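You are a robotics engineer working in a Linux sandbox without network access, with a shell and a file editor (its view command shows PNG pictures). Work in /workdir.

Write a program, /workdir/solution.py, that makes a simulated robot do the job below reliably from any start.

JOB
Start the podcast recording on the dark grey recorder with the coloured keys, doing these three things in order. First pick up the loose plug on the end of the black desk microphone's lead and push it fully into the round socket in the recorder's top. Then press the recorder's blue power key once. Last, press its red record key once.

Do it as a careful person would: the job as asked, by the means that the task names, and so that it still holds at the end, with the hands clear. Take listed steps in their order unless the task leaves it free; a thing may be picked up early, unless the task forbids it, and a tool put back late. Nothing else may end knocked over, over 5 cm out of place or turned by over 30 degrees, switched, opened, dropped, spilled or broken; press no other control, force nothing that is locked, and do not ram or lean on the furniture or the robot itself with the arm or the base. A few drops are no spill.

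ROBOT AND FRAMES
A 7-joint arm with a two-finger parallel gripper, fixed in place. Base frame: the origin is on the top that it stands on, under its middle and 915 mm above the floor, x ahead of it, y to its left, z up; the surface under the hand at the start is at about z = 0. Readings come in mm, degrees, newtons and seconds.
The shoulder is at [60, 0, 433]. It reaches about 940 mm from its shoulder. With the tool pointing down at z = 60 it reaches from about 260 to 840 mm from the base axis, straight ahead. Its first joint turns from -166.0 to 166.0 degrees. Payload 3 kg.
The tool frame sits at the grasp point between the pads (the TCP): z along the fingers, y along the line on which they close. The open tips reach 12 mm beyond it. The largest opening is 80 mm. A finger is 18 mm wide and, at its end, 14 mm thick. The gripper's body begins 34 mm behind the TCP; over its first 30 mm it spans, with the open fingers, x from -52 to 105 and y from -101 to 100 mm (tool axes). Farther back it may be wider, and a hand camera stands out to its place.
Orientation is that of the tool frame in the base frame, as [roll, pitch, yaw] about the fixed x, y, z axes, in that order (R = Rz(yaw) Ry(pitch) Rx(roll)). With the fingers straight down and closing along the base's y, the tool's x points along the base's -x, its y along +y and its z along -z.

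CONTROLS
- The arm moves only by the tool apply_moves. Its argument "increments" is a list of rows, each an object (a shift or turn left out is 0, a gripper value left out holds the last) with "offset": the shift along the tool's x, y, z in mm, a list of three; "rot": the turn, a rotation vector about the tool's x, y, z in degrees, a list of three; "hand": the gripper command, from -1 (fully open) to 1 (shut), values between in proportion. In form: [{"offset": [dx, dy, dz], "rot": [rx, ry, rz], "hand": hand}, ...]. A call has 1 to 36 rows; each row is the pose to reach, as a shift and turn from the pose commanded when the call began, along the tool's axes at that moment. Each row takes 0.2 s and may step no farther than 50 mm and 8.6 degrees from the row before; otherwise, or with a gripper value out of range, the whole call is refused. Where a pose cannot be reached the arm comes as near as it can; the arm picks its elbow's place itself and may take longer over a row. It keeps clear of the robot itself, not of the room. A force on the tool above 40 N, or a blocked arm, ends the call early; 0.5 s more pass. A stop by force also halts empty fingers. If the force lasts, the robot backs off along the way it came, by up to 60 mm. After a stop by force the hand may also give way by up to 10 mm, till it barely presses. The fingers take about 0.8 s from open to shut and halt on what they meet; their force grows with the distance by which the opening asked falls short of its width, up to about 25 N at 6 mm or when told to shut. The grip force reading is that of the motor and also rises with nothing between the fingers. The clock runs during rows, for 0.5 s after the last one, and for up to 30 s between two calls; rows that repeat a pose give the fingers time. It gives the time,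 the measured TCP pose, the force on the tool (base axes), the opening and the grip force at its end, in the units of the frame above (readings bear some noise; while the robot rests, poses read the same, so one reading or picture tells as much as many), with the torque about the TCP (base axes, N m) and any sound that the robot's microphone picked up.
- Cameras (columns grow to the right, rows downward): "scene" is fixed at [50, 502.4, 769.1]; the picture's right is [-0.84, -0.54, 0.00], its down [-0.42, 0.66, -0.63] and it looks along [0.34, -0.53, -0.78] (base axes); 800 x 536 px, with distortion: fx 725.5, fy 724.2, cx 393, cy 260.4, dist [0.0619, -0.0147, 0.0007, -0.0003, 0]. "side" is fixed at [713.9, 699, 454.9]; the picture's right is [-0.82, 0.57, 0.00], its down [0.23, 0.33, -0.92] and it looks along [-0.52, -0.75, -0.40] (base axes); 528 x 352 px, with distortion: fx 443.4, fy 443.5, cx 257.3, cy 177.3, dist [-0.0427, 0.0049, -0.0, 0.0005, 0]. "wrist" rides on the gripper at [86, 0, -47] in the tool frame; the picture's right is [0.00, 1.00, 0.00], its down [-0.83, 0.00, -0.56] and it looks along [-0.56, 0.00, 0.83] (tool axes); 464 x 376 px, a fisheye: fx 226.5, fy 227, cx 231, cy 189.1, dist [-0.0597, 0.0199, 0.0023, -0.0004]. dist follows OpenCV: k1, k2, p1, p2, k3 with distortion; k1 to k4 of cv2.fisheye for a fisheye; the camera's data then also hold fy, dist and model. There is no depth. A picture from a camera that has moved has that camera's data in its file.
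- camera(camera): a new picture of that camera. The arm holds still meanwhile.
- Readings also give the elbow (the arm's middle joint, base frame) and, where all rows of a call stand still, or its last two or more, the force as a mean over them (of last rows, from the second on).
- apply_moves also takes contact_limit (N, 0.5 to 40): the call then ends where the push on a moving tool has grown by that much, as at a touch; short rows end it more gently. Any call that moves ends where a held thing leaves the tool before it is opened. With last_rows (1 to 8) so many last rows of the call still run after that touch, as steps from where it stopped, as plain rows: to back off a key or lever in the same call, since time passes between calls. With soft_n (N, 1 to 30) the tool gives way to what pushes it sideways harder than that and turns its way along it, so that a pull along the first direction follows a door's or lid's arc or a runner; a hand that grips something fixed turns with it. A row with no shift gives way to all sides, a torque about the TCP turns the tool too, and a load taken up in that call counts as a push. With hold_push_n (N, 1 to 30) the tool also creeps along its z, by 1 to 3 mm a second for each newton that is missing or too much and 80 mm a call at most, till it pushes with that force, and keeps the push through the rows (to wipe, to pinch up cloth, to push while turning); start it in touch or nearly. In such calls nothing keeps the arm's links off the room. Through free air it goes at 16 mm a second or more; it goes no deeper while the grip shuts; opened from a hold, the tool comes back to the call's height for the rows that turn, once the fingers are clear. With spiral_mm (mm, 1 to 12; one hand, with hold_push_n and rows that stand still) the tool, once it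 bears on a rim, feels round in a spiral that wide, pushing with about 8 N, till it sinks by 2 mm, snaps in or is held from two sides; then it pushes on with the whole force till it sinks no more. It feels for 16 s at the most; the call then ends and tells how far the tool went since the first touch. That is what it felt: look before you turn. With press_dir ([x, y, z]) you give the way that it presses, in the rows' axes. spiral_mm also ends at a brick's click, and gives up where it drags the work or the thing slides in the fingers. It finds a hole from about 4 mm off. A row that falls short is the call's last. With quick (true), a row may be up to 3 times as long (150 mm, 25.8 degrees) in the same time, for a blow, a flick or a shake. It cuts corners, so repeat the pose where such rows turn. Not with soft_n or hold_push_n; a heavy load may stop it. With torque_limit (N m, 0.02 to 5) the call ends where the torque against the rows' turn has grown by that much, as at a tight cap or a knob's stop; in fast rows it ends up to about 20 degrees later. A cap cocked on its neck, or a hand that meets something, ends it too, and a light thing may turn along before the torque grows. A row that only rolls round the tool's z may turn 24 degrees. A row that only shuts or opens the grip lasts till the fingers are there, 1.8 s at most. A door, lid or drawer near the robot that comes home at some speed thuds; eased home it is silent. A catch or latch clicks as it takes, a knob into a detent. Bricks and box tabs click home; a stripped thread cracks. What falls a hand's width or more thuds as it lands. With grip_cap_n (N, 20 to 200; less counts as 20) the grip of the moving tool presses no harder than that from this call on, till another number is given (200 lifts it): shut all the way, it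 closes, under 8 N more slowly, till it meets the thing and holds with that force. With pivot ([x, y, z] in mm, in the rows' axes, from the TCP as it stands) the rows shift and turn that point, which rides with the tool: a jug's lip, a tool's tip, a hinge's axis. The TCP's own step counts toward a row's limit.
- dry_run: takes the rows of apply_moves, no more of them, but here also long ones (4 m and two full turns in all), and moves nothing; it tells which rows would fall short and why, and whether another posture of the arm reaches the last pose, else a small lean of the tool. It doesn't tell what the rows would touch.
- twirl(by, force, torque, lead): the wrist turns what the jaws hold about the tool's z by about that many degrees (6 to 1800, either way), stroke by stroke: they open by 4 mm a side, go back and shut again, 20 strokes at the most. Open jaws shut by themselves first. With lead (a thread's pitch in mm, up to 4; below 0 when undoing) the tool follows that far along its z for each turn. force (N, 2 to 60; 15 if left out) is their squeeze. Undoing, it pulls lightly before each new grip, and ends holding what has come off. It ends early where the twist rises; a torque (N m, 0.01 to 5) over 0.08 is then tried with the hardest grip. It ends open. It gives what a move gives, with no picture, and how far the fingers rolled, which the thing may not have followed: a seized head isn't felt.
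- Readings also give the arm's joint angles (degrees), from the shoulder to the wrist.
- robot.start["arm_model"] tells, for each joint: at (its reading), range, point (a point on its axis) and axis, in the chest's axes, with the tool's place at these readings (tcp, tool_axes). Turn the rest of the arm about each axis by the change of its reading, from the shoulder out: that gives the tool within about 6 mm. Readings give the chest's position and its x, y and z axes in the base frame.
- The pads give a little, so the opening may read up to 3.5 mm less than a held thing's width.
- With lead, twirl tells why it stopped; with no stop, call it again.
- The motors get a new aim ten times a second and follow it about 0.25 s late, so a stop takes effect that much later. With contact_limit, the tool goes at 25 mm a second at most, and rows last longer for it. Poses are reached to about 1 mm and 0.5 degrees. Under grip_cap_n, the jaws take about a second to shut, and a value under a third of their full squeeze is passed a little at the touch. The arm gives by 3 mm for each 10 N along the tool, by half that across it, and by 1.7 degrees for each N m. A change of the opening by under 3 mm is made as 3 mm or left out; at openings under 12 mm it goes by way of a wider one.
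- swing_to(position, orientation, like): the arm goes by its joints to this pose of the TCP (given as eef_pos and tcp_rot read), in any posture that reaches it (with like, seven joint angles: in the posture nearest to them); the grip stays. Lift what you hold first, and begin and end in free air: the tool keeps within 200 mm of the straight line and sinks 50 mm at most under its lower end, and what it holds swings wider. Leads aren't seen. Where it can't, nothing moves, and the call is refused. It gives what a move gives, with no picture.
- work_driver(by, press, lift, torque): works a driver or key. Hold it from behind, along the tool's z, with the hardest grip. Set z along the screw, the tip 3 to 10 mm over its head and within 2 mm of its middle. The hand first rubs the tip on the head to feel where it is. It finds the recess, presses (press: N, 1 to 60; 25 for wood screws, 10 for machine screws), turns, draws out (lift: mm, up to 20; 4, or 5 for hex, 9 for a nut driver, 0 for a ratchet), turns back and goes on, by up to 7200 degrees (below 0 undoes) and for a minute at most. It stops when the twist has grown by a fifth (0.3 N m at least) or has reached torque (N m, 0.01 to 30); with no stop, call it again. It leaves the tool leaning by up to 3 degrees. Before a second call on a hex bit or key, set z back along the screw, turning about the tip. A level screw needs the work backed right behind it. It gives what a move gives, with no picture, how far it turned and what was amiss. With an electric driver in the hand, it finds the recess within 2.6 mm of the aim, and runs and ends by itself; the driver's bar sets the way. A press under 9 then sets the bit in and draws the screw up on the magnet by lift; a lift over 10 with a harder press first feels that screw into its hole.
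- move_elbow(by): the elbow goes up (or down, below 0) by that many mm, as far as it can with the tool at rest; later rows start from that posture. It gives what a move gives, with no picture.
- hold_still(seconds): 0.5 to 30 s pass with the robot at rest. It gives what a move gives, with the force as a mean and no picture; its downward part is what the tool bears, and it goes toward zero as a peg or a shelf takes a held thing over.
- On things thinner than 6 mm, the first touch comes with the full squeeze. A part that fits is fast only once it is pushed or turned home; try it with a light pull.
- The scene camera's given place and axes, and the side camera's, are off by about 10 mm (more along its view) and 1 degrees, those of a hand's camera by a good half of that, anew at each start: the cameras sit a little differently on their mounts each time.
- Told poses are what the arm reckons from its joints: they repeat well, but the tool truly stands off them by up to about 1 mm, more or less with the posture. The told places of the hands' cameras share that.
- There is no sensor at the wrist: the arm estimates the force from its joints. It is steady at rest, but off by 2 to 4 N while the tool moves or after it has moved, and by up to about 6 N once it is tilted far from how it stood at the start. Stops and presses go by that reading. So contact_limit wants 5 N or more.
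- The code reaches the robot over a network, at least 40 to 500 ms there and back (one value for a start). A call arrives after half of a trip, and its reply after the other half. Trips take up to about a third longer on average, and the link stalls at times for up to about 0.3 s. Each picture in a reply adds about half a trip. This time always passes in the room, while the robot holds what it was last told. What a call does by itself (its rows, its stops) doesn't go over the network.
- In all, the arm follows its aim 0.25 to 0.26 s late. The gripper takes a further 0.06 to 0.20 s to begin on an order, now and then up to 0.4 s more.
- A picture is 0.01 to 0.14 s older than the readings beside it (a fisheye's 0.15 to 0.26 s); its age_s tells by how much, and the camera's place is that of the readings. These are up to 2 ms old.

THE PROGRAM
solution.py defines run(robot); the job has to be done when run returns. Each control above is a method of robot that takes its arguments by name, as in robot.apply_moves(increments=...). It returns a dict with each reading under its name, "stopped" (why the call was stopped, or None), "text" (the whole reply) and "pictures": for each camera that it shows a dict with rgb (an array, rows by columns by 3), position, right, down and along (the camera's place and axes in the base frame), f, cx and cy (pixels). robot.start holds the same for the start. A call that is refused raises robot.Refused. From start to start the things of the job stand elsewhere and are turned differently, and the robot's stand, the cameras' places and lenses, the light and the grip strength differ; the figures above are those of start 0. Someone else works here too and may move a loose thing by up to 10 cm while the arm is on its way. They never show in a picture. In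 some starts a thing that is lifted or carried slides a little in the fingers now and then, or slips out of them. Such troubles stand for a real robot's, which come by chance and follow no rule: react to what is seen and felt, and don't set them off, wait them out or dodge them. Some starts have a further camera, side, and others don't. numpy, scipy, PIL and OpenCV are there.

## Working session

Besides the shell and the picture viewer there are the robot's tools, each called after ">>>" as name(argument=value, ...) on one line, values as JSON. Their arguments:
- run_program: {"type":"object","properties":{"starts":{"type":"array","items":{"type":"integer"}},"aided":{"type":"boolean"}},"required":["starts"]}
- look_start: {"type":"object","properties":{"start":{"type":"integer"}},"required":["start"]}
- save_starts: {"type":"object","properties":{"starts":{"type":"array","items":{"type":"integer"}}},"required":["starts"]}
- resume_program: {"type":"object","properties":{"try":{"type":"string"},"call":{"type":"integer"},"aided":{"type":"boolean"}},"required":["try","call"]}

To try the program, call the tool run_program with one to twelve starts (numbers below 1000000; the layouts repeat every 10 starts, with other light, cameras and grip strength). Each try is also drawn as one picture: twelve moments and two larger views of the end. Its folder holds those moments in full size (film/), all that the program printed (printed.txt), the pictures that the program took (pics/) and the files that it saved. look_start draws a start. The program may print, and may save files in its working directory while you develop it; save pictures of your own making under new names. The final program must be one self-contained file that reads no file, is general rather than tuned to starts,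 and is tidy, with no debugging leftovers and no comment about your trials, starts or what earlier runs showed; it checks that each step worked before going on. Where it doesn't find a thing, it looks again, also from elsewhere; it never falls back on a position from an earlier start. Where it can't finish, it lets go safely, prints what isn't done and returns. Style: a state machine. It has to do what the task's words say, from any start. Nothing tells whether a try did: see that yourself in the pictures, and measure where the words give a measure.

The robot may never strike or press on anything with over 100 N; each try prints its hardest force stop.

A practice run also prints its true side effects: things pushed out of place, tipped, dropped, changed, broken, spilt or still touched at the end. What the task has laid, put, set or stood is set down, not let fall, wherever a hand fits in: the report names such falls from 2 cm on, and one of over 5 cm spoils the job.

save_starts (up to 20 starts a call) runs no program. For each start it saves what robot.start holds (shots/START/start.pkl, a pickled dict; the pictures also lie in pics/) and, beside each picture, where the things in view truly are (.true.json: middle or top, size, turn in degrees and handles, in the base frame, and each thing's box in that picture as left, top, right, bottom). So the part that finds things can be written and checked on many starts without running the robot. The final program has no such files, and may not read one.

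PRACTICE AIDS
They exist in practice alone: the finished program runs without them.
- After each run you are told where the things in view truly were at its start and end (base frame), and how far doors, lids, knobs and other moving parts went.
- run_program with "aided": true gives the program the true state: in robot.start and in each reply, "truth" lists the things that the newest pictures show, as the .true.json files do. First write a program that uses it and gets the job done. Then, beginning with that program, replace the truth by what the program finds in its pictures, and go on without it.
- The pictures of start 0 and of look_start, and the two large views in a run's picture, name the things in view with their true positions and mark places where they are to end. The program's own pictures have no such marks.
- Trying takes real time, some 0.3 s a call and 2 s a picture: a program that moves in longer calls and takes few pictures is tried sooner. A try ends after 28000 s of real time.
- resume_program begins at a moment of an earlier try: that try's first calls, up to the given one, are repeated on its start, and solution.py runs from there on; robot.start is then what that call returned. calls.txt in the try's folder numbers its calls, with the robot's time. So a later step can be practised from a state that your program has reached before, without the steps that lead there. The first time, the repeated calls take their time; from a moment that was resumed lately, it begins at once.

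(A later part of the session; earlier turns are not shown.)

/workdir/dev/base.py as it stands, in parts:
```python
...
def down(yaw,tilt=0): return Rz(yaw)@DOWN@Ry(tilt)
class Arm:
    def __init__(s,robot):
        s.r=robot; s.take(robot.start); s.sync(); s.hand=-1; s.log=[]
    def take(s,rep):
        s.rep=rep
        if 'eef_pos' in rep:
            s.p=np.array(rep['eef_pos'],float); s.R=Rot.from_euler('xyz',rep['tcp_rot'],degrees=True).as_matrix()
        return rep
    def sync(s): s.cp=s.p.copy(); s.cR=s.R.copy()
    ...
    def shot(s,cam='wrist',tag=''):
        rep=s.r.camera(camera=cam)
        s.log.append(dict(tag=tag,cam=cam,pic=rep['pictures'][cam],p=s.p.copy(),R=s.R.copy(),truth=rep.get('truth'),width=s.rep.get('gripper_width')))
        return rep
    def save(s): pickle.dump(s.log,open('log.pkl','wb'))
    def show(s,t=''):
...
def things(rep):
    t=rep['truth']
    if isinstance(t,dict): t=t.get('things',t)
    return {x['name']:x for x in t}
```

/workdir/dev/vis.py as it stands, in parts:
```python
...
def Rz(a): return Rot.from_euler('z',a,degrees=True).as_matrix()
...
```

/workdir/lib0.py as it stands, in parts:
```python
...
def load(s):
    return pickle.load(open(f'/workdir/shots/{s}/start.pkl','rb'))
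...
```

View /workdir/view/a.png

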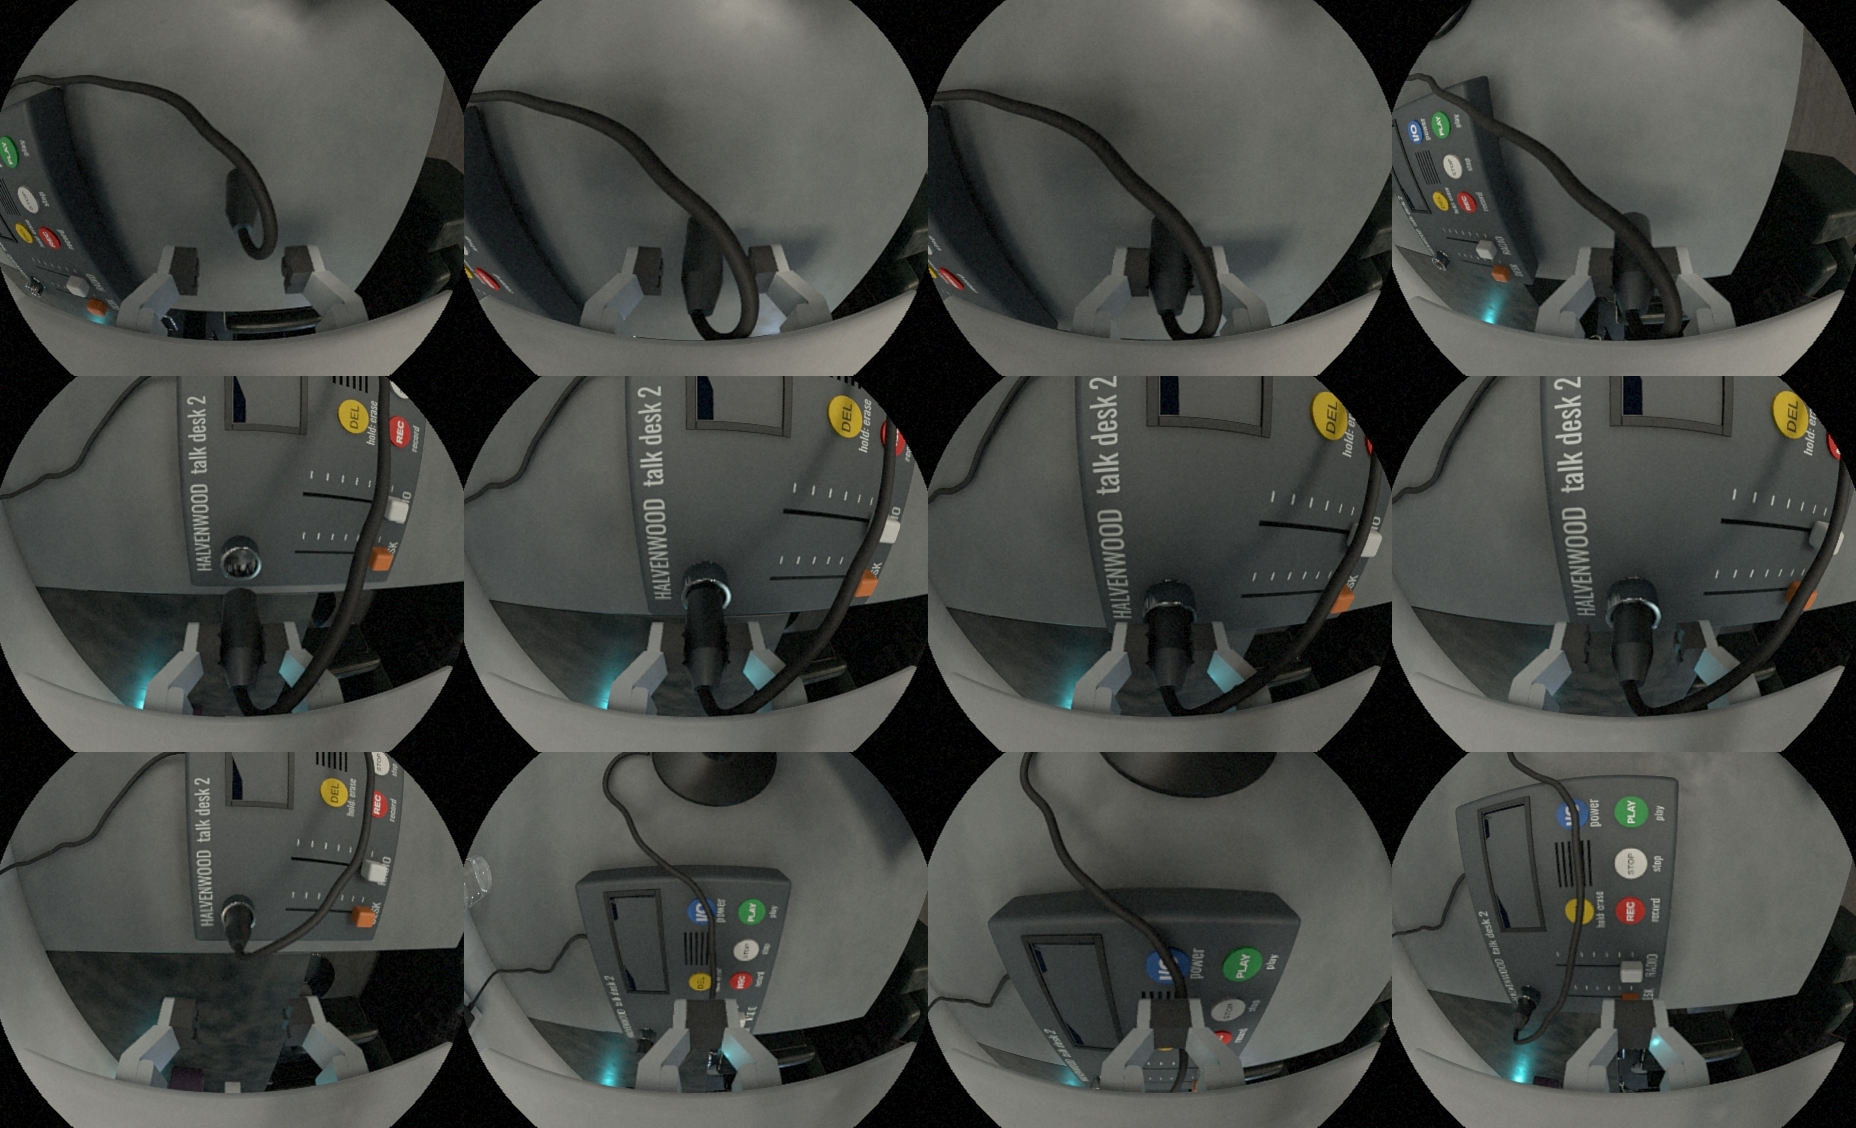

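View /workdir/runs/003_start0/film.png

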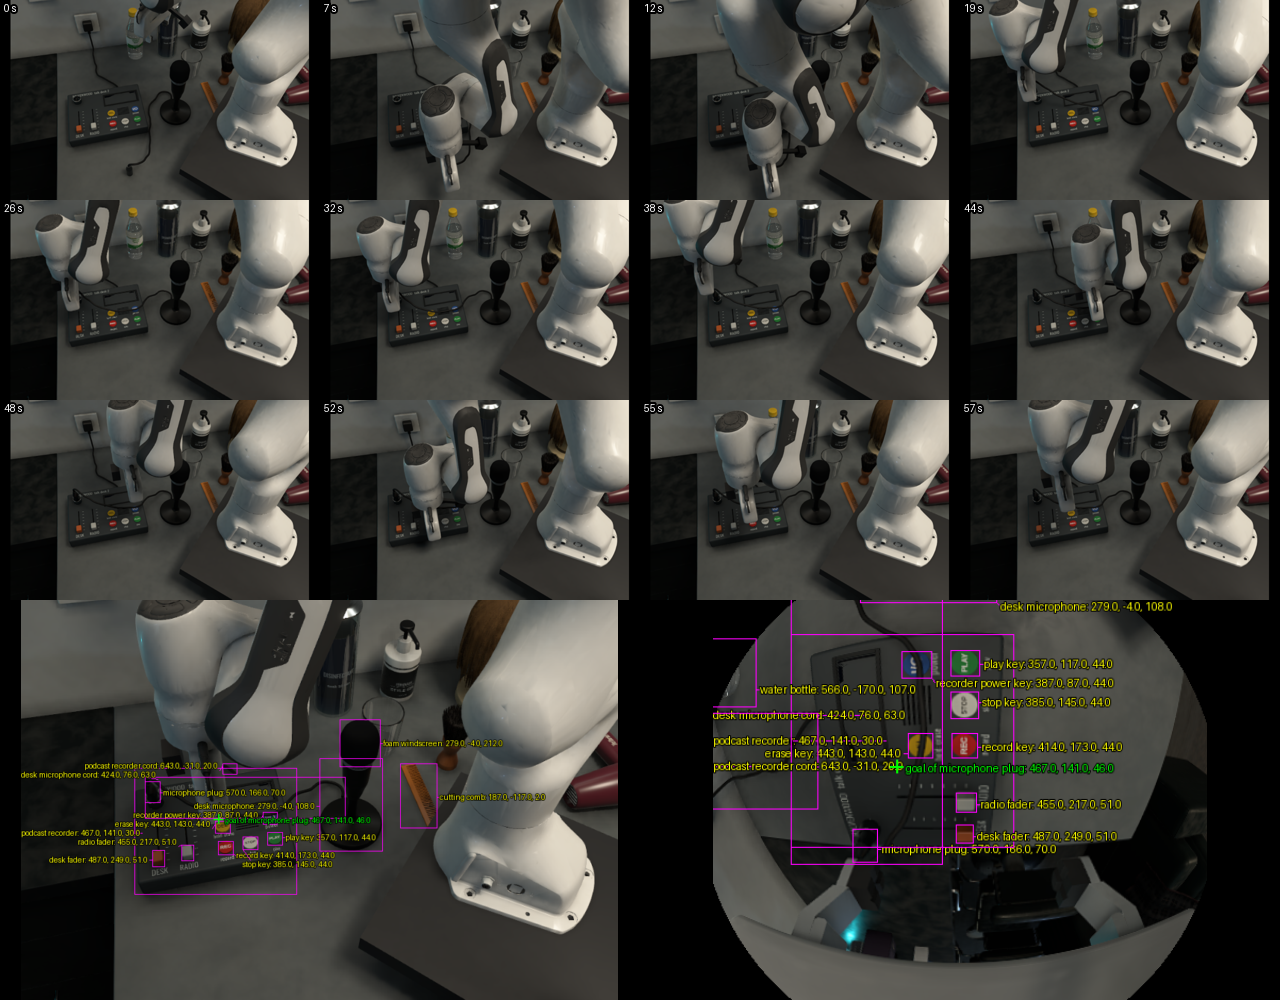

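```bash
cd /workdir; python3 -c "
import pickle,cv2,numpy as np
L=pickle.load(open('runs/003_start0/log.pkl','rb'))
W=[l for l in L if l['cam']=='scene']
print([l['tag'] for l in W])
ims=[(255*(W[i]['pic']['rgb'][:400,100:600]/255.)**0.7).astype(np.uint8) for i in (8,10,11)]
cv2.imwrite('view/a.png',np.hstack(ims)[...,::-1])
"
```

```text
['above', 'around', 'grip', 'lift', 'over', 'near', 'in', 'open', 'up', 'k', 'k', 'pressed', 'k', 'k', 'k', 'pressed', 'k', 'end']
```

View /workdir/view/a.png

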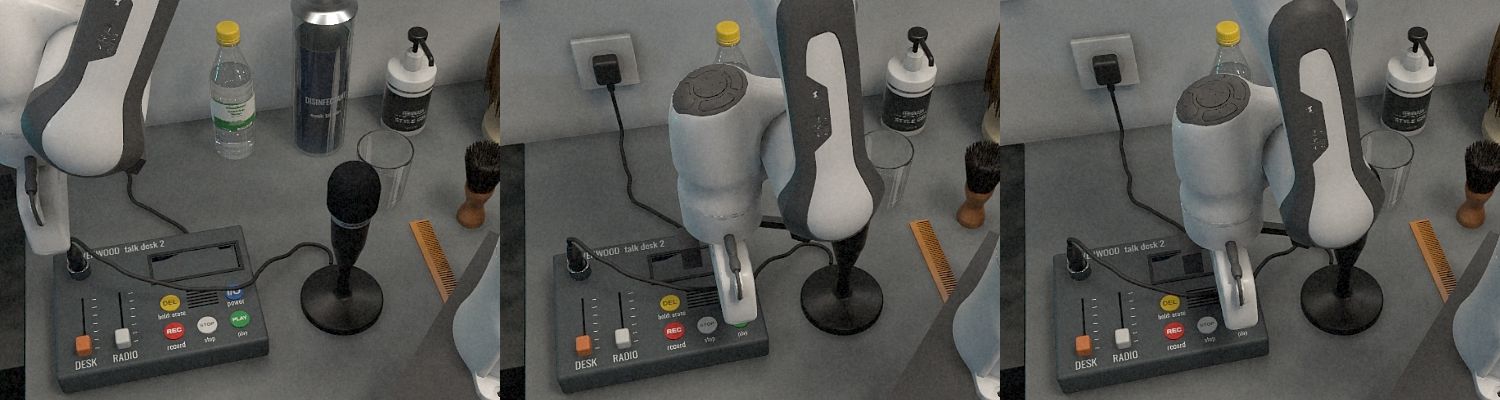

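```bash
cd /workdir
python3 - <<'E'
s=open('/workdir/dev/base.py').read()
s=s.replace("        s.rep=rep\n","        s.rep=rep\n        if hasattr(s,'calls'): s.calls.append({k:v for k,v in rep.items() if k!='pictures'})\n")
s=s.replace("s.r=robot; s.take","s.r=robot; s.calls=[]; s.take").replace("pickle.dump(s.log,open('log.pkl','wb'))","pickle.dump(s.log,open('log.pkl','wb')); pickle.dump(s.calls,open('calls.pkl','wb'))")
open('/workdir/dev/base.py','w').write(s)
E
cat > dev/e3.py <<'E'
TWIST=70; TILT=0
def run(robot):
    a=Arm(robot)
    try: go(a,robot)
    finally: a.save()
def go(a,robot):
    T=things(robot.start)
    c=np.array(T['podcast recorder']['centre']); c[2]=0; ry=T['podcast recorder']['yaw']; Rr=Rz(ry)
    sock=c+Rr@[-90,55,61]; P={}
    def tell(tag,cams=()):
        for cam in cams: rep=a.shot(cam,tag)
        T=things(rep if cams else a.rep); t=T.get('microphone plug'); 
        if t: P.update(t)
        r=a.rep
        print(tag,r['time_s'],a.p,'F',r['force'],'w',r['gripper_width'],r['finger_force'],r.get('heard'),'| plug',t and (t['centre'],t['tilt'],t['yaw'],(a.R.T@(t['centre']-a.p)).round(1)))
    tell('start')
    a.go([*(c+Rr@[0,-80,0])[:2],a.cp[2]]); tell('home',('scene','wrist'))
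    plug=np.array(P['centre']); d=c+Rr@[235,30,0]-plug; hook=np.degrees(np.arctan2(d[1],d[0]))
    yaw=(hook+180+10+180)%360-180
    a.go([*plug[:2],plug[2]+130],down(yaw,TILT)); tell('high',('wrist',))
    for i in range(3):
        plug=np.array(P['centre'])
        a.go([*plug[:2],plug[2]+65],hand=.15,hold=2); tell('above',('wrist',))
        if np.linalg.norm(plug-P['centre'])<2: break
    a.go([*plug[:2],plug[2]+6],step=10,hold=2); tell('around',('wrist',))
    a.go(hand=1,hold=5); tell('grip')
    a.go([*plug[:2],140],step=20); tell('lift',('wrist',))
    a.go([*(sock+Rr@[20,50,0])[:2],140],down(yaw+TWIST,TILT),step=20); tell('rear',('scene',))
    a.go([*sock[:2],110],step=20); tell('over',('wrist',))
    if a.rep['gripper_width']<10:
        a.go(a.cp+[0,0,100],hand=-1); tell('lost',('wrist','scene')); return
    off=np.array(P['centre'])-a.p
    a.go([*(sock-off)[:2],61+25-off[2]+3],step=10,hold=2); tell('near')
    rep=a.take(robot.apply_moves(increments=[dict(hand=1)]*5,hold_push_n=24,spiral_mm=5)); a.sync(); tell('in',('wrist',)); print(rep['text'].split('\n')[12:])
    a.go(hand=0,hold=4); tell('open')
    a.go([*sock[:2],200],step=15); tell('up')
    a.go([*(c+Rr@[-40,-20,0])[:2],220],down(ry+180,10)); tell('end',('wrist','scene'))
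E
cat dev/base.py dev/e3.py > solution.py
```

```text
(no output)
```

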